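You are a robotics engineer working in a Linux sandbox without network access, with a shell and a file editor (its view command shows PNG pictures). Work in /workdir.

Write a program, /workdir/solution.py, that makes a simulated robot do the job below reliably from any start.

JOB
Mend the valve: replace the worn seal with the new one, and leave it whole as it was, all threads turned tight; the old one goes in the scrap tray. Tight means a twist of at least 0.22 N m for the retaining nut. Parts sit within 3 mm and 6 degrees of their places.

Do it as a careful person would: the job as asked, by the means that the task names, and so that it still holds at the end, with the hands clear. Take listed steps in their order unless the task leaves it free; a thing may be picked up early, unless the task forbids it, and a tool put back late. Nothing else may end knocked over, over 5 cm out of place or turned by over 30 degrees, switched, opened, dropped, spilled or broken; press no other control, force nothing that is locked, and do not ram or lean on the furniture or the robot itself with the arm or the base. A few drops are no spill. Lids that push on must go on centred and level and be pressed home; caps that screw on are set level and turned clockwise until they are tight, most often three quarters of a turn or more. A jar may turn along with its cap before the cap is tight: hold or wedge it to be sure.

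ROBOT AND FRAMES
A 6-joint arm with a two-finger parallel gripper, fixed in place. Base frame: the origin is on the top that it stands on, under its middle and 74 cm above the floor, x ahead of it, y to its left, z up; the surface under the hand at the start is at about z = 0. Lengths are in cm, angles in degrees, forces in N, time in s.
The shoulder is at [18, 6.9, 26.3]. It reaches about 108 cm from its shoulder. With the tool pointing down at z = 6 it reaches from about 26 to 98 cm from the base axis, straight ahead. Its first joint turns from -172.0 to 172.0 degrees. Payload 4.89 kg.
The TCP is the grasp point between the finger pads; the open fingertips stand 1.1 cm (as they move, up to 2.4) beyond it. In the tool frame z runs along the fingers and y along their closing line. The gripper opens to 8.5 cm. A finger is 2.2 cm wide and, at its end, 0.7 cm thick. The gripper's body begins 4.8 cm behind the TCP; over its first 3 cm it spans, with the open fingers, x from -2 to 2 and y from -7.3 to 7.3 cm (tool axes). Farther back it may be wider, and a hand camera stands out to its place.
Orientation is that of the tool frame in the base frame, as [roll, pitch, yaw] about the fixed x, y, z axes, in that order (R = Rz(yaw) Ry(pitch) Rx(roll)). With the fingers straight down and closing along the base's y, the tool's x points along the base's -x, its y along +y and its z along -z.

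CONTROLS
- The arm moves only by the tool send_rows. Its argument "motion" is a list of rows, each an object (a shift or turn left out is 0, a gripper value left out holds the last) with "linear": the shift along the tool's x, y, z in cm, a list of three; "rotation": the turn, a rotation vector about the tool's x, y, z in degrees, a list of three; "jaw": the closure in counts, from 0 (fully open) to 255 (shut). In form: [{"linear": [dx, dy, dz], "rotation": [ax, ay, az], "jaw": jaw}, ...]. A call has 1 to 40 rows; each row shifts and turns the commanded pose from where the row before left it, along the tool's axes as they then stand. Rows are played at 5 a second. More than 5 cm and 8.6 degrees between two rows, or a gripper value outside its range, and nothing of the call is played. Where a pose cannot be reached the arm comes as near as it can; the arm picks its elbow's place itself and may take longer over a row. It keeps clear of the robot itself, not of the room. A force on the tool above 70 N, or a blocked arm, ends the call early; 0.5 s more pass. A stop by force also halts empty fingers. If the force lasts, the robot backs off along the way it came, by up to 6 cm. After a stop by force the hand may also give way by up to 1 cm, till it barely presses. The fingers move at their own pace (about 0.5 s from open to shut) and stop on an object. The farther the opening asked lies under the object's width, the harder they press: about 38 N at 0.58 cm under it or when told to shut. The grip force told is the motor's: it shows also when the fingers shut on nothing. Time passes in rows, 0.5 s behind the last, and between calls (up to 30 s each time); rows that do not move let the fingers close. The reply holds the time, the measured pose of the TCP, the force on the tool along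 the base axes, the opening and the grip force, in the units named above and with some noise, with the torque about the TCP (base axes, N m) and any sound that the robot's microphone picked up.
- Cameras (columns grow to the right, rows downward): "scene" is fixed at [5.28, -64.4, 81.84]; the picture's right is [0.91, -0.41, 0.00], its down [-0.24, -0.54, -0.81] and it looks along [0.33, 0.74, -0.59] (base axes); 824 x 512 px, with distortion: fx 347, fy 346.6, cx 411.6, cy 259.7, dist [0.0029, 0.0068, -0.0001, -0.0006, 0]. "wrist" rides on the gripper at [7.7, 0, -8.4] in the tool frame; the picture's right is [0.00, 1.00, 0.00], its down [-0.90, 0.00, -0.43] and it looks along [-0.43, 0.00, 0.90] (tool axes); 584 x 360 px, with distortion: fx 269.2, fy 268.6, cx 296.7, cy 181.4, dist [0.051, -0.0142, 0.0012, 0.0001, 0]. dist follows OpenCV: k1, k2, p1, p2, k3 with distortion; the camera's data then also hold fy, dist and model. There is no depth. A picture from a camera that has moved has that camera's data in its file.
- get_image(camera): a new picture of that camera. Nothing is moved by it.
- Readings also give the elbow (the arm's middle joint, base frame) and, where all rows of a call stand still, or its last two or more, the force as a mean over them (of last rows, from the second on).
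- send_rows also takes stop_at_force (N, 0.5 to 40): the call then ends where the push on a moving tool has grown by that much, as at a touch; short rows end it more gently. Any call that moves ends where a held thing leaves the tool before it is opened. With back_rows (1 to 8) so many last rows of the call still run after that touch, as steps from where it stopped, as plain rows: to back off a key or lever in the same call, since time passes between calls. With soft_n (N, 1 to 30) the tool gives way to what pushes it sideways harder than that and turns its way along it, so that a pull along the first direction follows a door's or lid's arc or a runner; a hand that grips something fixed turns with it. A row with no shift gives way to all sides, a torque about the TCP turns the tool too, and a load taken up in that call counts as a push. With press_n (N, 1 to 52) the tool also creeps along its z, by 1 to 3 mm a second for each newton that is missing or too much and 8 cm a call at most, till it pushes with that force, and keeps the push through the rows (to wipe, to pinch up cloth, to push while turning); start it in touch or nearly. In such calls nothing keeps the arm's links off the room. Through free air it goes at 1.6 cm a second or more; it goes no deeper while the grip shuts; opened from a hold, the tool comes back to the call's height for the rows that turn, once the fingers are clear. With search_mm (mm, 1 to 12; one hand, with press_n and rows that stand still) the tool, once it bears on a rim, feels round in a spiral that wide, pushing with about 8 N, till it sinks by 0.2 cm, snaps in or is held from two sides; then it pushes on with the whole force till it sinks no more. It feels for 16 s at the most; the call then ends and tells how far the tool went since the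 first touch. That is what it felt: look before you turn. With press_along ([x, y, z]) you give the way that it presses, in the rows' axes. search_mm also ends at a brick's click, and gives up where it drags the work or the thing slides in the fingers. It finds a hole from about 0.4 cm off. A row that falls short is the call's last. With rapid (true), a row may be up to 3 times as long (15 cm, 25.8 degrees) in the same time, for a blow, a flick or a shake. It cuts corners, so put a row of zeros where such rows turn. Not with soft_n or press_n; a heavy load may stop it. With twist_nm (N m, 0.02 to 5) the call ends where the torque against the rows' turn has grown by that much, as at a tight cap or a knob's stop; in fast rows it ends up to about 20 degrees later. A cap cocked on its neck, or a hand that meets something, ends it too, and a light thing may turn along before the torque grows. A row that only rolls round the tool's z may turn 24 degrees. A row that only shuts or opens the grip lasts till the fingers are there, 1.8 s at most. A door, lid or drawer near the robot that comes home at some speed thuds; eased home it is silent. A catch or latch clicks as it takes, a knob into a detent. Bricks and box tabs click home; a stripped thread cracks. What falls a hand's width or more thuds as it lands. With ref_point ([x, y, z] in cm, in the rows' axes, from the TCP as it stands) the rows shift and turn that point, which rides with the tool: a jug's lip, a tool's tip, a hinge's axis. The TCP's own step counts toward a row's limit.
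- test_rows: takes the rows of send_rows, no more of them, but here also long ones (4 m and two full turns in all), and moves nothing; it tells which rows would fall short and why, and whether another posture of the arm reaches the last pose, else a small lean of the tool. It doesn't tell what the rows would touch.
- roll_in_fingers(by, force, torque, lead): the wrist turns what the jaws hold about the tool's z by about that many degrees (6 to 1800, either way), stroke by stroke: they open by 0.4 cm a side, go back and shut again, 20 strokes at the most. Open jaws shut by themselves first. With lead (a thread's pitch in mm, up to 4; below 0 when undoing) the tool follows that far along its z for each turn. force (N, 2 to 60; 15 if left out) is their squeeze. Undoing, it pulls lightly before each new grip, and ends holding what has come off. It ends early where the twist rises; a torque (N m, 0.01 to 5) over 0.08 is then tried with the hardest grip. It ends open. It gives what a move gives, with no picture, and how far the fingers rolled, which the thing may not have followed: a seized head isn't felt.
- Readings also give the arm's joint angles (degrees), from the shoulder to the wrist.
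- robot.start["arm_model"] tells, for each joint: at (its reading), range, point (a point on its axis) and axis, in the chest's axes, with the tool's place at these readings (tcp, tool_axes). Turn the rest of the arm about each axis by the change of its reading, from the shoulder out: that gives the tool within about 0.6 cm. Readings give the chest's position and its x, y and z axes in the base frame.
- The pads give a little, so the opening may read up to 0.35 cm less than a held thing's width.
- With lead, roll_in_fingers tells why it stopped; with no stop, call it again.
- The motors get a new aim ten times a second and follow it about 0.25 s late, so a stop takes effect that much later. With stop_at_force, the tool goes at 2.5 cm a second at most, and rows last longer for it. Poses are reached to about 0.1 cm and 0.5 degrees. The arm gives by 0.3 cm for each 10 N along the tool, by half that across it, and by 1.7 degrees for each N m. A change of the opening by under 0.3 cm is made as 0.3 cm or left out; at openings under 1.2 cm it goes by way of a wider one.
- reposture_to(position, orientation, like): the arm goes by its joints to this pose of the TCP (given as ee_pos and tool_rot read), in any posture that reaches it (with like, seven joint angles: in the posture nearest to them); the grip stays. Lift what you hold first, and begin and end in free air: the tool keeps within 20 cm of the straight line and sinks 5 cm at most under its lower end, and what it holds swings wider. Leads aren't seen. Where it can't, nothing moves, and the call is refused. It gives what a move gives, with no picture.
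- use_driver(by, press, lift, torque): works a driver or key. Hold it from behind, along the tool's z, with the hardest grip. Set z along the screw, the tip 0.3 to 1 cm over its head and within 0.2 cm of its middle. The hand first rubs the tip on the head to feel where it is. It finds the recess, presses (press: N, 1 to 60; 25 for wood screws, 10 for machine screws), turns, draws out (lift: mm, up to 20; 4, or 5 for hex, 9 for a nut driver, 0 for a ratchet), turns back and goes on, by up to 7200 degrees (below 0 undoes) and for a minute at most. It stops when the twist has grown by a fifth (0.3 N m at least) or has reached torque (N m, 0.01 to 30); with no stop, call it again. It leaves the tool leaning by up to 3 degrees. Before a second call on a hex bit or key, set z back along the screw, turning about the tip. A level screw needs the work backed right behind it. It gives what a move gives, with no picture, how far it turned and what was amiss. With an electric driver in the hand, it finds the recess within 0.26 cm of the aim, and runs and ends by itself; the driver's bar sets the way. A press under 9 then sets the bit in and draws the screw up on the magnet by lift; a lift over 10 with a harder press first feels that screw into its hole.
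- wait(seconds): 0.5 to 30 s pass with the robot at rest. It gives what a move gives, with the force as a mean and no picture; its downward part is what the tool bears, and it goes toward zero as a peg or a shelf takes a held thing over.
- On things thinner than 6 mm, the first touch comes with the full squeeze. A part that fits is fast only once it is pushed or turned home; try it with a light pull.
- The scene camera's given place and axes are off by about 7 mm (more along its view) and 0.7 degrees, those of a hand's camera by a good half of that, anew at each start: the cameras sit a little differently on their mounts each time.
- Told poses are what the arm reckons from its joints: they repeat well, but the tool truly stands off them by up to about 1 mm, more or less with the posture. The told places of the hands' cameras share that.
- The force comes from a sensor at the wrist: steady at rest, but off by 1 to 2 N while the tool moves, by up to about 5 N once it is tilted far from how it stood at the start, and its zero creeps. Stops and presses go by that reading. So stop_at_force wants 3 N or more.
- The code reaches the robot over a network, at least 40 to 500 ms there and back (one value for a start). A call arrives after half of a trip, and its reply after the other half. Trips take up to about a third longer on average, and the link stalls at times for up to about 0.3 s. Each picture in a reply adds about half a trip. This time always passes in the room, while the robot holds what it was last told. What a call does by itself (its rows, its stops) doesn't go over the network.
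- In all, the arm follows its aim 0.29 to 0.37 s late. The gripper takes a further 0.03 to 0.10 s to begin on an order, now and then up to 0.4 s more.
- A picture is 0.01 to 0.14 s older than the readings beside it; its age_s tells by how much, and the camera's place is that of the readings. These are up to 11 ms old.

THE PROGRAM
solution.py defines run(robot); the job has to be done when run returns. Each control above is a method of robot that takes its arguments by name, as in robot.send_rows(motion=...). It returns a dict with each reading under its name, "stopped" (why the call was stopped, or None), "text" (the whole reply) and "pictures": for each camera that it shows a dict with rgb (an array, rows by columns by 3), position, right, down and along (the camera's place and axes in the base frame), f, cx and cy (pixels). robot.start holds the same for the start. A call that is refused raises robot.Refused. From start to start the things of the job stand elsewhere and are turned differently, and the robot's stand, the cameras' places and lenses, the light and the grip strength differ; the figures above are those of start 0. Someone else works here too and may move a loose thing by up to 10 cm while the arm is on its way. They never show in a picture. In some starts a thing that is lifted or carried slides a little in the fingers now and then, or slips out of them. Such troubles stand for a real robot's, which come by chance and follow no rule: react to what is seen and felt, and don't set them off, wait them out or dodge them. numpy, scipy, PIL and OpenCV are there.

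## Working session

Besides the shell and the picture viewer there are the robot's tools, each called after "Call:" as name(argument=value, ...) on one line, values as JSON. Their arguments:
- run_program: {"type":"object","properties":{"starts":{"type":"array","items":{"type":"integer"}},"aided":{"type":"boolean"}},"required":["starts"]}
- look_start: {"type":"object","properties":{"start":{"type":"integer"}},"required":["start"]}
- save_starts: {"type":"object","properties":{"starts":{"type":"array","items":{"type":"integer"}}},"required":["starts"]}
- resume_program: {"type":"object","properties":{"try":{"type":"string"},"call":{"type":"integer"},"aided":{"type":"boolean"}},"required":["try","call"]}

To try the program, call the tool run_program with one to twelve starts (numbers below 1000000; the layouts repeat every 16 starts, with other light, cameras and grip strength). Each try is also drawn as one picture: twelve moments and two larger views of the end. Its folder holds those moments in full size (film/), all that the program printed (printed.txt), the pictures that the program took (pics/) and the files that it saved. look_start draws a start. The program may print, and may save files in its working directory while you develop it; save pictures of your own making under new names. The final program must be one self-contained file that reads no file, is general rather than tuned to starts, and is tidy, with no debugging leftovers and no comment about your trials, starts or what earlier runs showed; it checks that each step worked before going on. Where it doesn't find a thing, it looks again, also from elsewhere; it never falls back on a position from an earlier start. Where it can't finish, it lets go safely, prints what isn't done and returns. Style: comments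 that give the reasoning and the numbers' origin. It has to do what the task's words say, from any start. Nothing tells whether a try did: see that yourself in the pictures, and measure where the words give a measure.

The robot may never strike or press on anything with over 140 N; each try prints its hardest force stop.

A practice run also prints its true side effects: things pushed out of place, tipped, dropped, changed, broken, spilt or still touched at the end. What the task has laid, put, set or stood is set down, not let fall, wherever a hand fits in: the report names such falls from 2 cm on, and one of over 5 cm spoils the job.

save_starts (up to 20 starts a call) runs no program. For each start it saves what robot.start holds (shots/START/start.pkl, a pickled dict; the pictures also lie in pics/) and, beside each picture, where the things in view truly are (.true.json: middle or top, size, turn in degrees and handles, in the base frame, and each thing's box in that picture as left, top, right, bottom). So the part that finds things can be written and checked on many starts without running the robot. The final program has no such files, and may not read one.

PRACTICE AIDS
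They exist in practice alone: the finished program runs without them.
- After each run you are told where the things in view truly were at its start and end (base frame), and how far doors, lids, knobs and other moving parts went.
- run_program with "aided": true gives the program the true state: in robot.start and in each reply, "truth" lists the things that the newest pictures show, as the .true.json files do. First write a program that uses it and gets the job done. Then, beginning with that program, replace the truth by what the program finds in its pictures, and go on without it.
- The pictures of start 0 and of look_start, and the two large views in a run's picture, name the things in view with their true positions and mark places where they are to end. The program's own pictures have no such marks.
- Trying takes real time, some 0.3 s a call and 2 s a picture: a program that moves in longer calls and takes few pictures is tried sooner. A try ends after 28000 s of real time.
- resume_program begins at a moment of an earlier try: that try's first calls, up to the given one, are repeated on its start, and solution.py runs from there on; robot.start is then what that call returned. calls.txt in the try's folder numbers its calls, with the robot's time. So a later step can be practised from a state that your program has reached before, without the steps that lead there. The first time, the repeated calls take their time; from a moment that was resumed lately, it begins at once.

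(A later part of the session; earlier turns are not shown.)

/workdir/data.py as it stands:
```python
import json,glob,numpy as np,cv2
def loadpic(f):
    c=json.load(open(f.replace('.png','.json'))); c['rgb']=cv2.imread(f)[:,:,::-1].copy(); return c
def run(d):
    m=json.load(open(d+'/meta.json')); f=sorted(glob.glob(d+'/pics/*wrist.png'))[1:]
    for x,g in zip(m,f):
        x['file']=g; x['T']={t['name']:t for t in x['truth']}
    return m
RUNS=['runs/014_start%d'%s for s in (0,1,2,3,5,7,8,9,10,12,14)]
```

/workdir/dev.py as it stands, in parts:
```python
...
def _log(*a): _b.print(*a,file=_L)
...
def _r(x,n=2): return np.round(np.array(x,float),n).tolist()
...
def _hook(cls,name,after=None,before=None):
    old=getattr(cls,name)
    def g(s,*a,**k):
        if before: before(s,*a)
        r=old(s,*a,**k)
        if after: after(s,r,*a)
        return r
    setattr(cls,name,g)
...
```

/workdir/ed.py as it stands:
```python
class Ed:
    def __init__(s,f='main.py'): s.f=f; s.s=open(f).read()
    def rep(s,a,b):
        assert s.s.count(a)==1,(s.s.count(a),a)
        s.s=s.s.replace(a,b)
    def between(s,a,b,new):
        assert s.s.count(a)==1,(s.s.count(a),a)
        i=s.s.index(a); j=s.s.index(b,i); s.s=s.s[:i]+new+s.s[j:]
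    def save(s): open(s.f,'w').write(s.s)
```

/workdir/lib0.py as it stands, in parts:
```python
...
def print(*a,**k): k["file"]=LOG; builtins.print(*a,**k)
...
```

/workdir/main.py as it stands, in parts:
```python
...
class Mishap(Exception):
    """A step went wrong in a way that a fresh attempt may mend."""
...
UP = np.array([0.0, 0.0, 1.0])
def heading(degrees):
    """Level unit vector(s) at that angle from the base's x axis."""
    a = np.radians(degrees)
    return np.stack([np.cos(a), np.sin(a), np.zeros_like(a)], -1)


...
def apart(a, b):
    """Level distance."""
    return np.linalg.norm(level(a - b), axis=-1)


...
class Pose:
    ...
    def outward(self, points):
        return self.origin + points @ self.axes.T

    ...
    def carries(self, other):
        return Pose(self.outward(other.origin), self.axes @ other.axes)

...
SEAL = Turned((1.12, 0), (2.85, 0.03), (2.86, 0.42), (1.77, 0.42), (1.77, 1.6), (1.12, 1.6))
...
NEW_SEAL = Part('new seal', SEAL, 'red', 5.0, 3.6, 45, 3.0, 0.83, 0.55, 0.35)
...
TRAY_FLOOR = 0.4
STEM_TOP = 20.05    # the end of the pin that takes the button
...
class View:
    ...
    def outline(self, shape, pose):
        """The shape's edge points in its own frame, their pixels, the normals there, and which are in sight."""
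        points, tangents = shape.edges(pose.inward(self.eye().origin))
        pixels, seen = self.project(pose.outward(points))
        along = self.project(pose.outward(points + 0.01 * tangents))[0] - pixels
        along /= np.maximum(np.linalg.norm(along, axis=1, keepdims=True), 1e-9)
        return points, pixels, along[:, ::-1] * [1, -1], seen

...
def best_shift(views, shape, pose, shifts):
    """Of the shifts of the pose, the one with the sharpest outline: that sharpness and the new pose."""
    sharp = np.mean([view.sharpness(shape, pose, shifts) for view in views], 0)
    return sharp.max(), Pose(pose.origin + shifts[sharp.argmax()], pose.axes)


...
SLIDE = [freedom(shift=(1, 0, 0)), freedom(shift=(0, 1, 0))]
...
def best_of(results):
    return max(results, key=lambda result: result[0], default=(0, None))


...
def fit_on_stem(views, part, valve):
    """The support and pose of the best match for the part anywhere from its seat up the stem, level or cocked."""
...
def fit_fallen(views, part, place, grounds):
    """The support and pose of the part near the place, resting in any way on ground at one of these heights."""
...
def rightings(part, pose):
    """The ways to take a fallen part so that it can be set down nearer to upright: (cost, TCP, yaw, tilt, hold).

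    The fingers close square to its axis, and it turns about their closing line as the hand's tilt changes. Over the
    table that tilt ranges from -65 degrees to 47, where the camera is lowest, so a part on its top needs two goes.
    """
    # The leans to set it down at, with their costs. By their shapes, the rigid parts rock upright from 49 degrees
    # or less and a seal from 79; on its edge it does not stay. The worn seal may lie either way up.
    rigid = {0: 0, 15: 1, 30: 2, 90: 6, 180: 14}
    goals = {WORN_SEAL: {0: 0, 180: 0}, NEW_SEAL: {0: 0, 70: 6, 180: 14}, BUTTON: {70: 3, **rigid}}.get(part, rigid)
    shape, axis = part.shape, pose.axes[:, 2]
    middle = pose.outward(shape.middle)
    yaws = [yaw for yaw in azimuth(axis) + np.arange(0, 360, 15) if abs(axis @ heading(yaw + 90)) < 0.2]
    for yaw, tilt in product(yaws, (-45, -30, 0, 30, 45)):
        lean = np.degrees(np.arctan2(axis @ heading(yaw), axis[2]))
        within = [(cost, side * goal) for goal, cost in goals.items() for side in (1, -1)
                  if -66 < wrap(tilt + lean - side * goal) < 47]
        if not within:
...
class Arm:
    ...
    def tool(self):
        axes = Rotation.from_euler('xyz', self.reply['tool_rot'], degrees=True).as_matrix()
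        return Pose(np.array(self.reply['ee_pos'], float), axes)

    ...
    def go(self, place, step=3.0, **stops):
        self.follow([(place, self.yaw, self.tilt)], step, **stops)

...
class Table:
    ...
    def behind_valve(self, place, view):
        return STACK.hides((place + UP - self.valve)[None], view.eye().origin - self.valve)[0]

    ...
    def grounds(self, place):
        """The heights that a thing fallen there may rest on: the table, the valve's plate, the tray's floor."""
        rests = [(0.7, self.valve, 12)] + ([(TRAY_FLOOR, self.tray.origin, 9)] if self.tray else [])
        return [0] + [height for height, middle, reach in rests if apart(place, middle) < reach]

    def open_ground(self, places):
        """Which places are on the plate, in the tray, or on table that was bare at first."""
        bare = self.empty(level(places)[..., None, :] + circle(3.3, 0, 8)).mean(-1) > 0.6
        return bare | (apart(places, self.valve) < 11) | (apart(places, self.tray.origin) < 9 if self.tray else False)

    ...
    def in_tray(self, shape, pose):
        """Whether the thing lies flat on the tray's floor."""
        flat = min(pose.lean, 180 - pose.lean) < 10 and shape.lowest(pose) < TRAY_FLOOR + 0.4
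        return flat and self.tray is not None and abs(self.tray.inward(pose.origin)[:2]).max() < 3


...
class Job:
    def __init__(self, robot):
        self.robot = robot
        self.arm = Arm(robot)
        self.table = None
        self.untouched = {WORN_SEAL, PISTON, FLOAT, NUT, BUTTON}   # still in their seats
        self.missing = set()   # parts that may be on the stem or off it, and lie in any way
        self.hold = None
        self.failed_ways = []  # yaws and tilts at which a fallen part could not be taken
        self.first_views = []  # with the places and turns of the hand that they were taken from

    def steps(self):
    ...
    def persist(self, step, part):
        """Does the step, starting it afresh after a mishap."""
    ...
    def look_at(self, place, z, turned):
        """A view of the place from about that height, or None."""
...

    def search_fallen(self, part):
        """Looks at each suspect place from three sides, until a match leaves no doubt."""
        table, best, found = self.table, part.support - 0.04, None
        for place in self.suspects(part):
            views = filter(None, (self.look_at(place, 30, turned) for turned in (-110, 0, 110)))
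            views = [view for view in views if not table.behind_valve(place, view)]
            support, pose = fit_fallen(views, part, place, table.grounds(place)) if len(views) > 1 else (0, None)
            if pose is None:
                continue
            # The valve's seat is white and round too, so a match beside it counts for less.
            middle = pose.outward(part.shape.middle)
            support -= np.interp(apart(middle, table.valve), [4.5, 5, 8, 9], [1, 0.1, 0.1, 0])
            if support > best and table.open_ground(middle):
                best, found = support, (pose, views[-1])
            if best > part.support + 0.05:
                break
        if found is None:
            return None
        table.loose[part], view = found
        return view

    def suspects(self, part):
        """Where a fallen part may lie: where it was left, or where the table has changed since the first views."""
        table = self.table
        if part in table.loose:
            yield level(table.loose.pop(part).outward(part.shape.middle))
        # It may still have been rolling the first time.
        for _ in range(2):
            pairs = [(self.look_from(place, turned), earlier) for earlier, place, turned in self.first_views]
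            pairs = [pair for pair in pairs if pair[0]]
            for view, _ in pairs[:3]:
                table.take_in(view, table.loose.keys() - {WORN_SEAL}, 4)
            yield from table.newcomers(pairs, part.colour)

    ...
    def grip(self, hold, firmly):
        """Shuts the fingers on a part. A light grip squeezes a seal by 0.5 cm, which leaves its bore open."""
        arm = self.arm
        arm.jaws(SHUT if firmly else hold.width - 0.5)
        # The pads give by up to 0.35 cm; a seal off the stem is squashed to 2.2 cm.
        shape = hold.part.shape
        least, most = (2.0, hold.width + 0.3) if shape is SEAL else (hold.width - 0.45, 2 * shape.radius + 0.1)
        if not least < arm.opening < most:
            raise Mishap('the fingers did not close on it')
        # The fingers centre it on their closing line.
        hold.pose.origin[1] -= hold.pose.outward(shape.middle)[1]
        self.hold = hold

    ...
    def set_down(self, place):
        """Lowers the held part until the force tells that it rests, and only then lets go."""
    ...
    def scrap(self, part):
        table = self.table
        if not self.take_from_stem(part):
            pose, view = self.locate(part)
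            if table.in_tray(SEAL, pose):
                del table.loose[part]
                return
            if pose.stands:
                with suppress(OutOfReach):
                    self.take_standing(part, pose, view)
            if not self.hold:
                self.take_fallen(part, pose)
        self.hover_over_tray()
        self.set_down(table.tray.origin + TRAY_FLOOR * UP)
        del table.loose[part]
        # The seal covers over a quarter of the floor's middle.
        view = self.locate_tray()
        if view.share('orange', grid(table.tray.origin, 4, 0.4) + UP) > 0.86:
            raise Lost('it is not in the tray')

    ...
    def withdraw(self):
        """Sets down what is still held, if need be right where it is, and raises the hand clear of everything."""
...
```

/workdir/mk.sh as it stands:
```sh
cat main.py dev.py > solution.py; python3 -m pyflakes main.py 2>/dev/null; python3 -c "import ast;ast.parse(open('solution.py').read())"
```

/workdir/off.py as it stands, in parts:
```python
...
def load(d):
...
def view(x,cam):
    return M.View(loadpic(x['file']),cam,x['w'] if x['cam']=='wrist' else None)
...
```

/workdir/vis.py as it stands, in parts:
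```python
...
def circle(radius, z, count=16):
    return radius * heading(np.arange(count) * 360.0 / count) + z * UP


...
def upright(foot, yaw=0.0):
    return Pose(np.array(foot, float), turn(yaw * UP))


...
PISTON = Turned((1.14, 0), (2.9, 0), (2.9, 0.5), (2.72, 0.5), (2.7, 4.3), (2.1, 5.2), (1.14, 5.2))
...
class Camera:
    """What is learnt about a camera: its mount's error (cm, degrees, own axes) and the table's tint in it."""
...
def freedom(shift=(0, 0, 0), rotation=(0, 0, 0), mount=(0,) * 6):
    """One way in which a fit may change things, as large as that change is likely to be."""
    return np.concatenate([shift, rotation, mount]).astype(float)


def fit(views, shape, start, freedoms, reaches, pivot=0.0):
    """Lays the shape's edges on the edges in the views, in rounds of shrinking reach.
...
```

```bash
cd /workdir && grep -h "stemfit" runs/037*/log.txt | cut -c12- | sort | tr '\n' ';'; cat > t38.py <<'E'
from off import *
import sys
from vis import *
m=load('runs/037_start165')
ims=[]
for x in m:
    if x['call'] in (184,191):
        cam=M.Camera(); cam.mount=np.array(x['mount']); cam.tint=np.array(x['tint']); valve=np.array(x['valve']); v=view(x,cam)
        s,p=M.fit_on_stem([v],M.PISTON,valve); print(s,p.origin-valve,p.lean)
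        s2,p2=M.fit([v],M.PISTON.shape,M.upright(valve+6.6*M.UP),[M.freedom(shift=0.3*M.UP)],(3,2)); print(s2,p2.origin-valve, np.array(x['T']['piston']['centre'])-valve)
        im=cv2.resize(cv2.imread(x['file']),None,fx=4,fy=4,interpolation=cv2.INTER_CUBIC); raw=im.copy()
        for q,c in ((p,(0,0,255)),(p2,(0,255,0))):
            _,px,_,seen=v.outline(M.PISTON.shape,q)
            for a in px[seen]: cv2.circle(im,tuple(((a+.5)*4).astype(int)),1,c,-1)
        c=((px.mean(0))*4).astype(int)
        ims+=[i[c[1]-300:c[1]+300,c[0]-200:c[0]+200] for i in (raw,im)]
cv2.imwrite('tmp.png',np.hstack(ims))
E
python3 t38.py
```

```text
float 1 0.63 11.8;float 1 0.64 11.78;float 1 0.65 11.8;float 1 0.66 11.79;float 1 0.66 11.83;float 1 0.67 11.89;float 1 0.68 11.79;float 1 0.68 11.8;float 1 0.68 11.84;float 1 0.74 11.82;float 1 0.76 11.83;float 1 0.77 11.78;flush button 1 0.29 18.39;flush button 1 0.29 20.3;flush button 1 0.3 18.35;flush button 1 0.32 18.16;flush button 1 0.32 18.26;flush button 1 0.32 18.28;flush button 1 0.33 18.26;flush button 1 0.44 18.74;flush button 1 0.5 18.74;flush button 1 0.51 18.76;flush button 1 0.51 18.78;flush button 1 0.52 18.74;flush button 1 0.53 18.73;flush button 1 0.54 18.75;flush button 1 0.55 18.75;flush button 1 0.57 18.78;flush button 1 0.58 18.75;flush button 1 0.62 18.73;flush button 2 0.25 18.23;flush button 2 0.26 18.24;flush button 2 0.26 18.24;flush button 2 0.26 18.27;flush button 2 0.27 18.25;flush button 2 0.28 18.24;flush button 2 0.28 18.24;flush button 2 0.48 18.75;flush button 3 0.24 18.23;flush button 3 0.24 18.29;flush button 3 0.25 18.21;flush button 3 0.26 18.23;flush button 3 0.27 18.22;flush button 3 0.27 18.22;flush button 3 0.27 18.23;new seal 1 0 None;new seal 1 0.54 5.09;new seal 1 0.59 5.04;new seal 1 0.61 5.05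;new seal 1 0.63 5.01;new seal 1 0.64 4.94;new seal 1 0.65 5.0;new seal 1 0.65 5.01;new seal 1 0.66 5.05;new seal 1 0.67 5.05;new seal 1 0.68 4.99;new seal 1 0.68 5.03;new seal 1 0.69 5.01;new seal 2 0 None;new seal 3 0 None;piston 1 0.42 6.61;piston 1 0.43 6.81;piston 1 0.46 6.98;piston 1 0.48 7.15;piston 1 0.49 6.58;piston 1 0.53 6.54;piston 1 0.55 6.58;piston 1 0.56 6.59;piston 1 0.58 6.51;piston 1 0.58 6.6;piston 1 0.59 6.68;piston 1 0.61 6.72;piston 1 0.62 6.59;piston 1 0.62 6.62;piston 2 0.43 6.59;piston 2 0.47 6.62;piston 3 0.48 6.56;retaining nut 1 0.2 15.43;retaining nut 1 0.39 15.47;retaining nut 1 0.58 15.43;retaining nut 1 0.6 15.49;retaining nut 1 0.63 16.48;retaining nut 1 0.64 15.43;retaining nut 1 0.64 15.43;retaining nut 1 0.64 15.46;retaining nut 1 0.65 16.51;retaining nut 1 0.65 16.52;retaining nut 1 0.66 15.48;retaining nut 1 0.66 16.5;retaining nut 1 0.7 15.44;retaining nut 1 0.7 16.49;retaining nut 1 0.7 16.49;retaining nut 1 0.7 16.51;retaining nut 1 0.71 15.5;retaining nut 1 0.71 16.47;retaining nut 1 0.73 15.43;retaining nut 1 0.73 16.48;retaining nut 1 0.75 16.49;retaining nut 1 0.75 16.52;retaining nut 1 0.76 16.48;retaining nut 1 0.77 15.43;retaining nut 1 0.77 15.46;retaining nut 1 0.77 15.46;retaining nut 2 0.25 15.37;retaining nut 2 0.36 15.34;retaining nut 2 0.62 15.43;retaining nut 2 0.65 15.48;retaining nut 3 0.26 15.38;retaining nut 3 0.34 15.33;0.456882961052159 [0.         0.         6.97791455] 0.0
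0.4822332796635527 [0.         0.         6.67627024] [ 0.11155755 -0.06865269  9.2       ]
0.47914361095561286 [0.        0.        7.1505241] 0.0
0.48555888454414975 [0.         0.         6.63846783] [ 0.11155755 -0.06865269  9.2       ]
```

View /workdir/tmp.png

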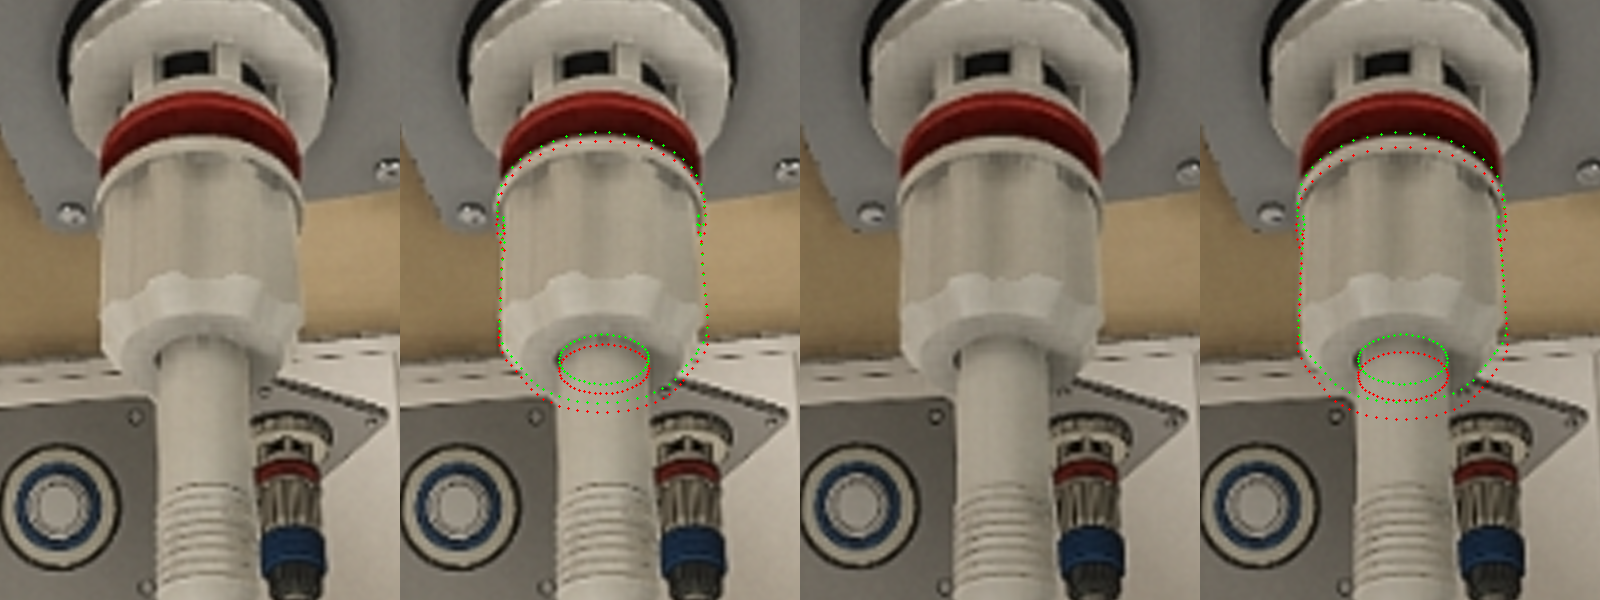

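```bash
cd /workdir && cat > e13.py <<'E'
from ed import Ed
e=Ed()
e.rep("""    rise = [freedom(shift=0.3 * UP)]
    cock = [way for axis in heading([0, 90]) for way in (freedom(shift=0.2 * axis), freedom(rotation=10 * axis))]
    for z in np.arange(part.seat, STEM_TOP + 0.5, 1.0):
        _, start = best_shift(views, shape, upright(valve + z * UP), np.outer(np.arange(-5, 6) / 10, UP))
""","""    rise = [freedom(shift=0.3 * UP)] + [0.04 * slide for slide in SLIDE]   # a bore has a little play
    cock = [way for axis in heading([0, 90]) for way in (freedom(shift=0.2 * axis), freedom(rotation=10 * axis))]
    starts = [best_shift(views, shape, upright(valve + z * UP), np.outer(np.arange(-5, 6) / 10, UP))[1]
              for z in np.arange(part.seat, STEM_TOP + 0.5, 1.0)]
    for start in [upright(valve + part.seat * UP)] + starts:
""")
e.save()
E
python3 e13.py && python3 t35.py 034 036 037
```

```text
new seal needed 0.4 45 13 t 0.3
  low pos [(0.49, 0, 6, 0.21, '036_start68', 172), (0.5, 0, 6, 0.08, '036_start68', 155), (0.5, 0, 6, -0.05, '036_start68', 160), (0.5, 0, 6, -0.09, '036_start68', 182)] median 0.64
  high neg [(0.0, None, None, None, '034_start118', 139), (0.0, None, None, None, '034_start68', 115), (0.0, None, None, None, '034_start71', 118), (0.0, None, None, None, '034_start75', 148)] median 0.0
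  off [(0.49, 0, 6, 0.21, '036_start68', 172), (0.5, 0, 6, 0.08, '036_start68', 155), (0.5, 0, 6, -0.05, '036_start68', 160), (0.5, 0, 6, -0.09, '036_start68', 182), (0.51, 0, 6, -0.04, '036_start68', 165), (0.51, 0, 6, 0.17, '036_start68', 177), (0.51, 15, 16, -0.08, '036_start71', 154), (0.52, 15, 16, -0.07, '036_start71', 171), (0.53, 16, 16, -0.06, '036_start71', 159), (0.53, 16, 16, -0.08, '036_start71', 164)]
piston needed 0.45 48 46 t 0.3
  low pos [(0.46, 0, 0, 0.02, '037_start160', 184), (0.47, 0, 0, 0.07, '037_start68', 180), (0.49, 0, 0, 0.03, '034_start68', 306), (0.5, 0, 0, 0.07, '037_start165', 184)] median 0.59
  high neg [(0.34, 0, None, 17.81, '034_start64', 157), (0.32, 14, None, 19.64, '034_start78', 144), (0.32, 0, None, 19.91, '036_start68', 177), (0.3, 0, None, 8.51, '034_start68', 229)] median 0.22
  off []
float needed 0.49 42 48 t 0.2
  low pos [(0.62, 0, 0, -0.02, '034_start78', 197), (0.63, 0, 0, -0.0, '034_start78', 192), (0.63, 0, 0, 0.01, '036_start68', 268), (0.64, 0, 0, -0.01, '037_start168', 218)] median 0.7
  high neg [(0.0, None, None, None, '034_start102', 178), (0.0, None, None, None, '034_start118', 234), (0.0, None, None, None, '034_start64', 181), (0.0, None, None, None, '034_start66', 226)] median 0.0
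  off []
retaining nut needed 0.49 96 42 t 0.1
  low pos [(0.58, 0, 0, -0.04, '037_start71', 315), (0.61, 0, 0, 0.03, '036_start75', 228), (0.61, 0, 0, -0.08, '037_start54', 299), (0.61, 0, 0, -0.07, '037_start54', 499)] median 0.72
  high neg [(0.46, 16, None, 20.27, '034_start78', 192), (0.43, 0, None, 16.72, '037_start76', 201), (0.42, 0, None, 16.7, '036_start76', 200), (0.42, 0, None, 16.75, '036_start85', 229)] median 0.33
  off []
flush button needed 0.4 36 96 t 0.1
  low pos [(0.38, 0, 0, -0.01, '034_start74', 273), (0.45, 0, 0, -0.0, '037_start160', 417), (0.46, 0, 0, 0.03, '034_start77', 270), (0.48, 0, 0, 0.03, '034_start74', 268)] median 0.53
  high neg [(0.44, 0, None, 20.4, '037_start161', 279), (0.4, 0, None, 20.4, '036_start89', 225), (0.38, 0, None, 20.38, '034_start66', 288), (0.38, 0, None, 21.0, '036_start75', 228)] median 0.3
  off []
worn seal needed 0.4 1 13 t 0.3
  low pos [(0.53, 0, 1, 0.13, '034_start68', 229)] median 0.53
  high neg [(0.27, 0, None, 20.73, '034_start68', 115), (0.22, 0, None, 20.85, '037_start71', 152), (0.13, 0, None, 20.35, '034_start118', 139), (0.0, None, None, None, '034_start71', 118)] median 0.0
  off []
```

```bash
cd /workdir && cat > e14.py <<'E'
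from ed import Ed
e=Ed()
e.between("    def search_fallen(self, part):","    def suspects(self, part):",'''    def search_fallen(self, part):
        """Looks at each suspect place from three sides, until a match leaves no doubt."""
        table, results = self.table, []
        for place in self.suspects(part):
            views = filter(None, (self.look_at(place, 30, turned) for turned in (-110, 0, 110)))
            views = [view for view in views if not table.behind_valve(place, view)]
            support, pose = fit_fallen(views, part, place, table.grounds(place)) if len(views) > 1 else (0, None)
            if pose is None:
                continue
            # The valve's seat is white and round too, so a match beside it counts for less.
            middle = pose.outward(part.shape.middle)
            support -= np.interp(apart(middle, table.valve), [4.5, 5, 8, 9], [1, 0.1, 0.1, 0])
            known = any(apart(middle, other.origin) < 2.5 for other in table.loose.values())
            if support > part.support - 0.04 and table.open_ground(middle) and not known:
                doubt = 0.15 * sum(apart(middle, blank) < 2 for blank in self.blanks)
                results.append((support - doubt, (pose, views[-1])))
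            if best_of(results)[0] > part.support + 0.05:
                break
        if not results:
            return None
        table.loose[part], view = best_of(results)[1]
        return view

''')
e.rep("""        self.failed_ways = []  # yaws""","""        self.blanks = []       # places where the fingers closed on nothing, or on something else
        self.failed_ways = []  # yaws""")
e.rep("""            raise Mishap('the fingers did not close on it')
""","""            self.blanks.append(arm.tool.carries(hold.pose).outward(shape.middle))
            raise Mishap('the fingers did not close on it')
        self.blanks.clear()
""")
e.rep("""            if table.in_tray(SEAL, pose):
                del table.loose[part]
                return
""","""            if table.in_tray(SEAL, pose):
                return
""")
e.rep("""        self.set_down(table.tray.origin + TRAY_FLOOR * UP)
        del table.loose[part]
""","""        self.set_down(table.tray.origin + TRAY_FLOOR * UP)
""")
e.rep("""    # The leans to set it down at, with their costs. By their shapes, the rigid parts rock upright from 49 degrees
    # or less and a seal from 79; on its edge it does not stay. The worn seal may lie either way up.
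""","""    # The leans to set it down at, with their costs. By their shapes, the rigid parts rock upright from 49 degrees
    # or less, the button over its conical underside from more, and a seal from 79; on its edge a seal does not
    # stay. The worn seal may lie either way up.
""")
e.save()
E
cat ed.py; python3 e14.py && sh mk.sh && grep -n "def search_fallen" -A28 main.py | tail -8
```

```text
class Ed:
    def __init__(s,f='main.py'): s.f=f; s.s=open(f).read()
    def rep(s,a,b):
        assert s.s.count(a)==1,(s.s.count(a),a)
        s.s=s.s.replace(a,b)
    def between(s,a,b,new):
        assert s.s.count(a)==1,(s.s.count(a),a)
        i=s.s.index(a); j=s.s.index(b,i); s.s=s.s[:i]+new+s.s[j:]
    def save(s): open(s.f,'w').write(s.s)
1148-        return view
1149-
1150-    def suspects(self, part):
1151-        """Where a fallen part may lie: where it was left, or where the table has changed since the first views."""
1152-        table = self.table
1153-        if part in table.loose:
1154-            yield level(table.loose.pop(part).outward(part.shape.middle))
1155-        # It may still have been rolling the first time.
```

```bash
cd /workdir && cat > inj.py <<'E'


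# ================= offset injection (development only)
def _run(robot):
    job=Job(robot); steps=list(job.steps())
    for name,step in steps[:6]: step()
    rng=np.random.default_rng(int(abs(job.table.valve[0]*1000+robot.start['pictures']['wrist']['f']*1e4)))
    old=Job.slide_on_seal; n=[0]
    def s(self,part):
        n[0]+=1
        if n[0]==1:
            a=rng.choice([0,180,180,90,135]); d=rng.uniform(0.2,0.45); print('INJECT',a,round(d,2))
            self.arm.go(self.arm.at+d*heading(self.arm.yaw+a),0.5)
        return old(self,part)
    Job.slide_on_seal=s
    try:
        for name,step in steps[6:7]: step()
    except GiveUp as g: print('GIVEUP',g)
    job.withdraw()
E
cat main.py dev.py inj.py > solution.py
```

```text
(no output)
```

Call:
run_program(starts=[171,172,173,174,175,176,177,178], aided=true)

```text
start 171: the program ran to its end; ended at 603 s after 189 calls; force stops 0; side effects: none; picture: runs/038_start171/film.png
truly, at the start (base frame, cm): new seal middle [69.0, 13.8, 0.8], turned -11.0 degrees; piston middle [55.0, 6.8, 9.2], turned 0.0 degrees; float middle [55.0, 6.8, 13.6], turned 0.0 degrees; retaining nut middle [55.0, 6.8, 16.7], turned 0.0 degrees; flush button middle [55.0, 6.8, 20.0], turned 0.0 degrees; worn seal middle [55.0, 6.8, 5.8], turned 0.0 degrees; valve scrap top [84.2, 6.4, 0.4], turned -30.0 degrees; leaflet middle [59.2, 36.4, 13.3], turned 3.0 degrees
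truly, at the end (base frame, cm): new seal middle [55.0, 6.8, 5.8], turned 137.0 degrees; piston middle [61.1, -7.3, 2.6], turned -6.0 degrees; float middle [38.9, 14.9, 1.8], turned -3.0 degrees; retaining nut middle [45.1, -5.1, 1.4], turned 39.0 degrees; flush button middle [71.0, -3.2, 1.3], turned -1.0 degrees; worn seal middle [84.3, 6.4, 1.2], turned -2.0 degrees; valve scrap top [84.2, 6.5, 0.4], turned -30.0 degrees
INJECT 180 0.24
new seal: it jams on the stem; trying again

start 172: the program ran to its end; ended at 713 s after 240 calls; force stops 0; side effects: none; picture: runs/038_start172/film.png
truly, at the start (base frame, cm): new seal middle [75.6, -2.1, 0.8], turned 150.0 degrees; piston middle [60.0, -8.2, 9.2], turned 0.0 degrees; float middle [60.0, -8.2, 13.6], turned 0.0 degrees; retaining nut middle [60.0, -8.2, 16.7], turned 0.0 degrees; flush button middle [60.0, -8.2, 20.0], turned 0.0 degrees; worn seal middle [60.0, -8.2, 5.8], turned 0.0 degrees; valve scrap top [78.8, -19.1, 0.4], turned -56.0 degrees
truly, at the end (base frame, cm): new seal middle [60.0, -8.3, 5.8], turned -99.0 degrees; piston middle [43.9, -0.2, 2.6], turned 9.0 degrees; float middle [40.0, -18.2, 1.8], turned 1.0 degrees; retaining nut middle [50.0, -20.2, 1.4], turned 45.0 degrees; flush button middle [41.9, -8.3, 1.3], turned 5.0 degrees; worn seal middle [78.8, -19.2, 1.2], turned 35.0 degrees; valve scrap top [78.8, -19.1, 0.4], turned -56.0 degrees
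INJECT 180 0.34
new seal: it jams on the stem; trying again
new seal: it has slid in the fingers; trying again

start 173: the program ran to its end; ended at 584 s after 191 calls; force stops 0; side effects: none; picture: runs/038_start173/film.png
truly, at the start (base frame, cm): new seal middle [67.7, -9.0, 0.8], turned -92.0 degrees; piston middle [55.0, -8.2, 9.2], turned 0.0 degrees; float middle [55.0, -8.2, 13.6], turned 0.0 degrees; retaining nut middle [55.0, -8.2, 16.7], turned 0.0 degrees; flush button middle [55.0, -8.2, 20.0], turned 0.0 degrees; worn seal middle [55.0, -8.2, 5.8], turned 0.0 degrees; valve scrap top [80.8, -16.1, 0.4], turned 33.0 degrees
truly, at the end (base frame, cm): new seal middle [55.0, -8.2, 5.8], turned -110.0 degrees; piston middle [81.1, -0.4, 2.6], turned 49.0 degrees; float middle [49.0, -22.1, 1.8], turned 2.0 degrees; retaining nut middle [61.1, -24.1, 1.4], turned 52.0 degrees; flush button middle [41.0, -16.2, 1.3], turned -5.0 degrees; worn seal middle [80.8, -16.0, 1.2], turned 43.0 degrees; valve scrap top [80.8, -16.1, 0.4], turned 33.0 degrees
INJECT 180 0.24
new seal: it jams on the stem; trying again

start 174: the program ran to its end; ended at 619 s after 190 calls; force stops 0; side effects: none; picture: runs/038_start174/film.png
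truly, at the start (base frame, cm): new seal middle [71.4, -4.8, 0.8], turned -20.0 degrees; piston middle [55.0, -8.2, 9.2], turned 0.0 degrees; float middle [55.0, -8.2, 13.6], turned 0.0 degrees; retaining nut middle [55.0, -8.2, 16.7], turned 0.0 degrees; flush button middle [55.0, -8.2, 20.0], turned 0.0 degrees; worn seal middle [55.0, -8.2, 5.8], turned 0.0 degrees; valve scrap top [74.8, -17.1, 0.4], turned -159.0 degrees
truly, at the end (base frame, cm): new seal middle [55.0, -8.2, 5.8], turned 22.0 degrees; piston middle [39.1, -26.1, 2.6], turned 1.0 degrees; float middle [63.1, -24.2, 1.8], turned -4.0 degrees; retaining nut middle [49.0, -22.2, 1.4], turned 73.0 degrees; flush button middle [41.0, -16.2, 1.3], turned 4.0 degrees; worn seal middle [74.6, -17.2, 1.2], turned 0.0 degrees; valve scrap top [74.8, -17.1, 0.4], turned -159.0 degrees
INJECT 180 0.35
new seal: it jams on the stem; trying again

start 175: the program ran to its end; ended at 543 s after 173 calls; force stops 0; side effects: none; picture: runs/038_start175/film.png
truly, at the start (base frame, cm): new seal middle [72.8, 0.2, 0.8], turned -104.0 degrees; piston middle [55.0, 1.8, 9.2], turned 0.0 degrees; float middle [55.0, 1.8, 13.6], turned 0.0 degrees; retaining nut middle [55.0, 1.8, 16.7], turned 0.0 degrees; flush button middle [55.0, 1.8, 20.0], turned 0.0 degrees; worn seal middle [55.0, 1.8, 5.8], turned 0.0 degrees; valve scrap top [90.3, -2.2, 0.4], turned -21.0 degrees
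truly, at the end (base frame, cm): new seal middle [55.0, 1.8, 5.8], turned -119.0 degrees; piston middle [43.0, 11.8, 2.6], turned 5.0 degrees; float middle [53.1, -18.1, 1.8], turned -3.0 degrees; retaining nut middle [45.0, -10.3, 1.4], turned 26.0 degrees; flush button middle [63.0, -14.2, 1.3], turned -5.0 degrees; worn seal middle [90.2, -2.2, 1.2], turned 9.0 degrees; valve scrap top [90.3, -2.2, 0.4], turned -21.0 degrees
INJECT 180 0.24

start 176: the program ran to its end; ended at 545 s after 202 calls; force stops 0; side effects: none; picture: runs/038_start176/film.png
truly, at the start (base frame, cm): new seal middle [65.3, -32.8, 0.8], turned 51.0 degrees; piston middle [54.3, -23.5, 9.2], turned -45.0 degrees; float middle [54.3, -23.5, 13.6], turned -45.0 degrees; retaining nut middle [54.3, -23.5, 16.7], turned -45.0 degrees; flush button middle [54.3, -23.5, 20.0], turned -45.0 degrees; worn seal middle [54.3, -23.5, 5.8], turned -45.0 degrees; valve scrap top [78.5, -43.2, 0.4], turned -44.0 degrees
truly, at the end (base frame, cm): new seal middle [54.3, -23.5, 5.8], turned 1.0 degrees; piston middle [54.3, -43.5, 2.6], turned -52.0 degrees; float middle [42.3, -7.4, 1.8], turned -30.0 degrees; retaining nut middle [40.3, -29.5, 1.4], turned 5.0 degrees; flush button middle [40.3, -17.5, 1.3], turned -46.0 degrees; worn seal middle [78.4, -43.2, 1.2], turned -44.0 degrees; valve scrap top [78.5, -43.2, 0.4], turned -44.0 degrees
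INJECT 180 0.35
new seal: it jams on the stem; trying again

start 177: the program ran to its end; ended at 514 s after 189 calls; force stops 0; side effects: none; picture: runs/038_start177/film.png
truly, at the start (base frame, cm): new seal middle [72.7, 1.6, 0.8], turned 11.0 degrees; piston middle [55.0, 6.8, 9.2], turned 0.0 degrees; float middle [55.0, 6.8, 13.6], turned 0.0 degrees; retaining nut middle [55.0, 6.8, 16.7], turned 0.0 degrees; flush button middle [55.0, 6.8, 20.0], turned 0.0 degrees; worn seal middle [55.0, 6.8, 5.8], turned 0.0 degrees; valve scrap top [85.0, 13.6, 0.4], turned -25.0 degrees
truly, at the end (base frame, cm): new seal middle [55.0, 6.7, 5.8], turned -27.0 degrees; piston middle [41.0, -9.2, 2.6], turned -3.0 degrees; float middle [38.9, 14.8, 1.8], turned -13.0 degrees; retaining nut middle [63.0, -9.3, 1.4], turned 37.0 degrees; flush button middle [49.0, -7.2, 1.3], turned 3.0 degrees; worn seal middle [85.1, 13.7, 1.2], turned 31.0 degrees; valve scrap top [85.0, 13.6, 0.4], turned -25.0 degrees
INJECT 180 0.44
new seal: it jams on the stem; trying again

start 178: the program ran to its end; ended at 493 s after 156 calls; force stops 0; side effects: none; picture: runs/038_start178/film.png
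truly, at the start (base frame, cm): new seal middle [73.9, 3.7, 0.8], turned -126.0 degrees; piston middle [55.0, 6.8, 9.2], turned 0.0 degrees; float middle [55.0, 6.8, 13.6], turned 0.0 degrees; retaining nut middle [55.0, 6.8, 16.7], turned 0.0 degrees; flush button middle [55.0, 6.8, 20.0], turned 0.0 degrees; worn seal middle [55.0, 6.8, 5.8], turned 0.0 degrees; valve scrap top [90.5, 6.6, 0.4], turned 16.0 degrees
truly, at the end (base frame, cm): new seal middle [54.9, 6.8, 5.8], turned -152.0 degrees; piston middle [41.1, -9.2, 2.6], turned -3.0 degrees; float middle [41.1, 12.9, 1.8], turned -18.0 degrees; retaining nut middle [65.0, -9.1, 1.4], turned 40.0 degrees; flush button middle [49.0, -7.1, 1.3], turned -7.0 degrees; worn seal middle [90.4, 6.5, 1.2], turned -15.0 degrees; valve scrap top [90.6, 6.6, 0.4], turned 16.0 degrees
INJECT 90 0.3
```

```bash
cd /workdir && grep -h -A8 "PRINT INJECT" runs/038_start17[1358]/log.txt | cut -c1-200; cat t31.py; cat > inj.py <<'E'


# ================= offset injection (development only)
def _run(robot):
    job=Job(robot); steps=list(job.steps())
    for name,step in steps[:6]: step()
    old=Job.slide_on_seal; n=[]
    def s(self,part):
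        if n:
            a,d=n.pop(); print('INJECT',a,round(d,2))
            self.arm.go(self.arm.at+d*heading(self.arm.yaw+a),0.5)
        c=np.array(_T['new seal']['centre'])-V0; _log('@@ true offset',_r([c@heading(self.arm.yaw),c@heading(self.arm.yaw+90)]))
        return old(self,part)
    Job.slide_on_seal=s
    try:
        for a,d in ((0,0.2),(0,0.3),(0,0.4),(180,0.12),(90,0.4)):
            n.append((a,d)); job.persist(job.put_on,NEW_SEAL); job.persist(job.take_off,NEW_SEAL)
    except GiveUp as g: print('GIVEUP',g)
    job.withdraw()
def _v0(s,r):
    global V0; V0=np.array(_T['piston']['centre'])
_hook(Job,'survey',_v0)
E
cat main.py dev.py inj.py > solution.py
```

```text
PRINT INJECT 180 0.24
139 s/go 490.9 [55.07, 5.76, 23.76] F [-0.8, 3.2, -2.8] Tz -0.03 w 3.17 ([-0.1, 0.8, -2.2], 0)  
140 lower_to/shift 495.0 [55.1, 5.76, 21.77] F [-0.7, 3.4, -2.6] Tz -0.01 w 3.6 ([-0.1, 0.8, -2.2], 1)  
141 lower_to/shift 499.0 [55.05, 5.79, 20.14] F [-7.2, 9.7, 23.9] Tz -0.04 w 3.6 ([-0.0, 0.9, -2.0], 14)  
142 slide_on_seal/jaws 500.8 [55.05, 5.79, 20.11] F [-8.5, 9.6, 22.2] Tz -0.02 w 3.6 ([-0.0, 0.9, -2.0], 14)  
143 lower_to/shift 502.7 [55.02, 5.78, 20.07] F [-1.5, 4.1, -0.8] Tz -0.03 w 3.6 ([-0.0, 0.9, -2.1], 13)  stopped in row 5: the force on the tool changed by
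PRINT new seal: it jams on the stem; trying again
144 clear_hand/shift 507.3 [55.09, 5.85, 27.96] F [-0.7, 3.7, -3.3] Tz -0.03 w 1.93 ([0.0, 1.0, -2.6], 12)  
145 look ['clear_hand', 'look']
--
PRINT INJECT 180 0.24
140 s/go 483.2 [54.45, -9.13, 23.92] F [1.8, -0.5, -0.3] Tz 0.23 w 3.17 ([0.4, 0.7, -2.2], 0)  
141 lower_to/shift 487.2 [54.42, -9.1, 21.96] F [2.1, -0.4, 0.4] Tz 0.25 w 3.52 ([0.5, 0.7, -2.3], 0)  
142 lower_to/shift 491.0 [54.4, -9.07, 20.01] F [0.6, 7.1, 22.7] Tz 0.28 w 3.48 ([0.6, 0.8, -2.1], 10)  
143 slide_on_seal/jaws 492.6 [54.42, -9.07, 19.99] F [0.6, 7.2, 22.7] Tz 0.26 w 3.48 ([0.6, 0.9, -2.1], 10)  
144 lower_to/shift 494.4 [54.45, -9.07, 19.94] F [3.8, 2.8, 1.5] Tz 0.2 w 3.48 ([0.5, 0.9, -2.1], 10)  stopped in row 5: the force on the tool changed by
PRINT new seal: it jams on the stem; trying again
145 clear_hand/shift 498.9 [54.43, -9.03, 27.97] F [2.0, -0.5, -0.3] Tz 0.26 w 2.16 ([0.6, 0.8, -2.6], 9)  
146 look ['clear_hand', 'look']
--
PRINT INJECT 180 0.24
157 s/go 502.3 [54.78, 0.69, 23.86] F [1.4, 0.3, 2.5] Tz 0.11 w 3.17 ([0.1, 0.9, -2.2], 0)  
158 lower_to/shift 505.8 [54.77, 0.72, 21.94] F [1.2, 0.1, 2.8] Tz 0.1 w 3.53 ([0.2, 0.9, -2.2], 0)  
159 lower_to/shift 509.8 [54.81, 0.74, 19.9] F [-1.0, 3.1, 18.5] Tz 0.07 w 3.48 ([0.2, 1.0, -2.1], 7)  
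160 slide_on_seal/jaws 511.7 [54.82, 0.75, 19.81] F [-2.3, 5.5, 20.4] Tz 0.11 w 3.48 ([0.2, 1.0, -2.1], 7)  
161 lower_to/shift 516.1 [54.83, 0.79, 17.12] F [-1.2, 10.0, 24.9] Tz 0.18 w 3.48 ([0.2, 1.0, -2.1], 7)  
162 lower_to/shift 520.8 [54.83, 0.77, 9.48] F [1.2, 15.4, 27.8] Tz 0.1 w 3.48 ([0.2, 1.0, -2.1], 8)  
163 slide_on_seal/shift 524.4 [54.85, 0.71, 7.86] F [0.6, -0.1, 4.1] Tz 0.13 w 3.48 ([0.1, 1.1, -2.1], 0)  stopped in row 13: the force on the tool changed b
164 put_on/jaws 526.2 [54.85, 0.72, 7.86] F [1.0, 0.0, 2.6] Tz 0.09 w 5.59 ([0.1, 1.1, -2.1], 0)  
--
PRINT INJECT 90 0.3
140 s/go 457.7 [54.55, 6.16, 23.84] F [0.1, -0.4, -2.3] Tz 0.03 w 3.14 ([0.2, 0.8, -2.2], 0)  
141 lower_to/shift 460.9 [54.57, 6.17, 21.86] F [0.0, 0.5, -1.3] Tz -0.01 w 3.49 ([0.2, 0.8, -2.2], 0)  
142 lower_to/shift 464.6 [54.68, 6.02, 19.63] F [4.5, -1.6, 4.9] Tz 0.04 w 3.49 ([0.2, 0.8, -2.1], 1)  
143 slide_on_seal/jaws 466.0 [54.69, 6.02, 19.63] F [3.2, -2.5, 4.8] Tz 0.06 w 3.49 ([0.2, 0.8, -2.1], 1)  
144 lower_to/shift 469.9 [54.66, 5.97, 17.03] F [3.5, 0.2, 4.8] Tz 0.07 w 3.49 ([0.2, 0.7, -2.2], 1)  
145 lower_to/shift 474.2 [54.64, 5.96, 9.33] F [4.0, 0.6, 5.3] Tz 0.09 w 3.49 ([0.3, 0.7, -2.1], 1)  
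146 slide_on_seal/shift 477.4 [54.67, 5.95, 7.96] F [3.6, 0.6, -1.4] Tz -0.06 w 3.49 ([0.2, 0.8, -2.2], 0)  stopped in row 13: the force on the tool changed b
147 put_on/jaws 479.3 [54.67, 5.95, 7.96] F [-0.2, -0.2, -1.8] Tz 0.04 w 5.57 ([0.2, 0.8, -2.2], 0)  
import glob,re,numpy as np,json
for d in sorted(glob.glob('runs/0[23]*_start*')):
    try: L=open(d+'/log.txt').read().split('\n')
    except: continue
    v=[l for l in L if l.startswith('## valve')]
    if not v: continue
    n=re.findall(r'\[([^\[\]]*)\]',v[0]); ve=np.array(eval(n[0]))[:2]
    try: vt=np.array(eval(n[1]))[:2]
    except: continue
    for i,l in enumerate(L):
        if l.startswith('## hold new seal'): h=l
        if 'slide_on_seal/jaws' in l:
            a,b=L[i-2],L[i-1]
            try:
                g=lambda s:[np.array(eval(x)) for x in re.findall(r'\[([-\d., ]*)\]',s)]
                ee,F,rel=g(a)[:3]; ee2,F2,rel2=g(b)[:3]; tilt=int(re.search(r'\], (\d+)\)',b).group(1)); t0=int(re.search(r'\], (\d+)\)',a).group(1))
                k=[x for x in L[i:i+8] if 'put_on/go' in x][0]; hd=(ee-g(k)[0])[:2]; hd/=np.linalg.norm(hd); sd=np.array([-hd[1],hd[0]])
                he=g(h)[0][:2]; off=(ve-vt)-he
                print(d[5:].ljust(14),'valve err %5.2f %5.2f'%((ve-vt)@hd,(ve-vt)@sd),'hold err %5.2f %5.2f'%(he@hd,he@sd),'off %5.2f %5.2f'%(off@hd,off@sd),'ee %5.2f'%((ee[:2]-vt)@hd),'relz',rel[2],'tilt',t0,tilt,'F %5.1f %5.1f %5.1f'%((F2-F)[:2]@hd,(F2-F)[:2]@sd,(F2-F)[2]),re.search(r' w ([\d.]+)',a).group(1))
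            except Exception as e: pass
```

Call:
run_program(starts=[179,180,181,182], aided=true)

```text
start 179: the program ran to its end; ended at 1089 s after 499 calls; force stops 0; side effects: none; picture: runs/039_start179/film.png
truly, at the start (base frame, cm): new seal middle [76.8, 4.2, 0.8], turned -29.0 degrees; piston middle [55.0, -3.2, 9.2], turned 0.0 degrees; float middle [55.0, -3.2, 13.6], turned 0.0 degrees; retaining nut middle [55.0, -3.2, 16.7], turned 0.0 degrees; flush button middle [55.0, -3.2, 20.0], turned 0.0 degrees; worn seal middle [55.0, -3.2, 5.8], turned 0.0 degrees; valve scrap top [83.3, -13.3, 0.4], turned 5.0 degrees; leaflet middle [56.2, 28.4, 13.3], turned 12.0 degrees
truly, at the end (base frame, cm): new seal middle [71.1, -5.2, 0.8], turned -35.0 degrees; piston middle [43.0, 8.8, 2.6], turned 8.0 degrees; float middle [67.1, -15.1, 1.8], turned 0.0 degrees; retaining nut middle [49.0, -17.2, 1.4], turned 48.0 degrees; flush button middle [41.1, -11.2, 1.3], turned -4.0 degrees; worn seal middle [83.2, -13.4, 1.2], turned -2.0 degrees; valve scrap top [83.3, -13.3, 0.4], turned 5.0 degrees; scrap tray middle [83.3, -13.3, 1.1], turned 5.0 degrees
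INJECT 0 0.2
new seal: it jams on the stem; trying again
INJECT 0 0.3
new seal: it jams on the stem; trying again
INJECT 0 0.4
new seal: it jams on the stem; trying again
INJECT 180 0.12
INJECT 90 0.4

start 180: the program ran to its end; ended at 851 s after 427 calls; force stops 0; side effects: none; picture: runs/039_start180/film.png
truly, at the start (base frame, cm): new seal middle [62.9, 2.4, 0.8], turned -66.0 degrees; piston middle [50.0, -3.2, 9.2], turned 0.0 degrees; float middle [50.0, -3.2, 13.6], turned 0.0 degrees; retaining nut middle [50.0, -3.2, 16.7], turned 0.0 degrees; flush button middle [50.0, -3.2, 20.0], turned 0.0 degrees; worn seal middle [50.0, -3.2, 5.8], turned 0.0 degrees; valve scrap top [75.2, -15.3, 0.4], turned -7.0 degrees
truly, at the end (base frame, cm): new seal middle [29.9, -29.2, 0.8], turned -105.0 degrees; piston middle [80.0, 2.8, 2.6], turned -14.0 degrees; float middle [62.1, -13.1, 1.8], turned 0.0 degrees; retaining nut middle [54.0, -19.1, 1.4], turned 49.0 degrees; flush button middle [40.0, -15.2, 1.3], turned 0.0 degrees; worn seal middle [75.2, -15.4, 1.2], turned 1.0 degrees; valve scrap top [75.3, -15.3, 0.4], turned -7.0 degrees
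INJECT 0 0.2
new seal: the fingers are empty; trying again
INJECT 0 0.3
new seal: it jams on the stem; trying again
new seal: the hand met something; trying again
GIVEUP there is no room for the new seal

start 181: the program ran to its end; ended at 1108 s after 536 calls; force stops 0; side effects: none; picture: runs/039_start181/film.png
truly, at the start (base frame, cm): new seal middle [67.9, -8.6, 0.8], turned -121.0 degrees; piston middle [50.0, -3.2, 9.2], turned 0.0 degrees; float middle [50.0, -3.2, 13.6], turned 0.0 degrees; retaining nut middle [50.0, -3.2, 16.7], turned 0.0 degrees; flush button middle [50.0, -3.2, 20.0], turned 0.0 degrees; worn seal middle [50.0, -3.2, 5.8], turned 0.0 degrees; valve scrap top [83.8, -6.3, 0.4], turned -2.0 degrees
truly, at the end (base frame, cm): new seal middle [44.0, -23.7, 0.8], turned -85.0 degrees; piston middle [64.0, -23.1, 2.6], turned 2.0 degrees; float middle [70.0, 6.8, 1.8], turned 20.0 degrees; retaining nut middle [53.9, -19.3, 1.4], turned 31.0 degrees; flush button middle [40.0, -15.2, 1.3], turned 0.0 degrees; worn seal middle [83.8, -6.4, 1.2], turned 10.0 degrees; valve scrap top [83.8, -6.3, 0.4], turned -2.0 degrees
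INJECT 0 0.2
INJECT 0 0.3
new seal: it jams on the stem; trying again
INJECT 0 0.4
new seal: it jams on the stem; trying again
INJECT 180 0.12
new seal: the fingers are empty; trying again
INJECT 90 0.4

start 182: the program ran to its end; ended at 1368 s after 633 calls; force stops 0; side effects: none; picture: runs/039_start182/film.png
truly, at the start (base frame, cm): new seal middle [29.4, 52.2, 0.8], turned 117.0 degrees; piston middle [23.5, 40.2, 9.2], turned 45.0 degrees; float middle [23.5, 40.2, 13.6], turned 45.0 degrees; retaining nut middle [23.5, 40.2, 16.7], turned 45.0 degrees; flush button middle [23.5, 40.2, 20.0], turned 45.0 degrees; worn seal middle [23.5, 40.2, 5.8], turned 45.0 degrees; valve scrap top [49.7, 53.5, 0.4], turned 50.0 degrees; leaflet middle [4.0, 64.8, 13.3], turned 30.0 degrees
truly, at the end (base frame, cm): new seal middle [35.6, 60.2, 0.8], turned -58.0 degrees; piston middle [43.5, 42.2, 2.6], turned 46.0 degrees; float middle [33.5, 24.1, 1.8], turned 41.0 degrees; retaining nut middle [37.5, 34.2, 1.4], turned 88.0 degrees; flush button middle [7.4, 36.0, 1.3], turned 46.0 degrees; worn seal middle [49.6, 53.3, 1.2], turned 73.0 degrees; valve scrap top [49.7, 53.5, 0.4], turned 50.0 degrees; scrap tray middle [49.7, 53.5, 1.1], turned 50.0 degrees; leaflet middle [4.0, 64.8, 13.3], turned 30.0 degrees
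new seal: it has slid in the fingers; trying again
INJECT 0 0.2
INJECT 0 0.3
new seal: it jams on the stem; trying again
new seal: the fingers are empty; trying again
INJECT 0 0.4
new seal: it jams on the stem; trying again
INJECT 180 0.12
new seal: it sticks on the stem; trying again
INJECT 90 0.4
```

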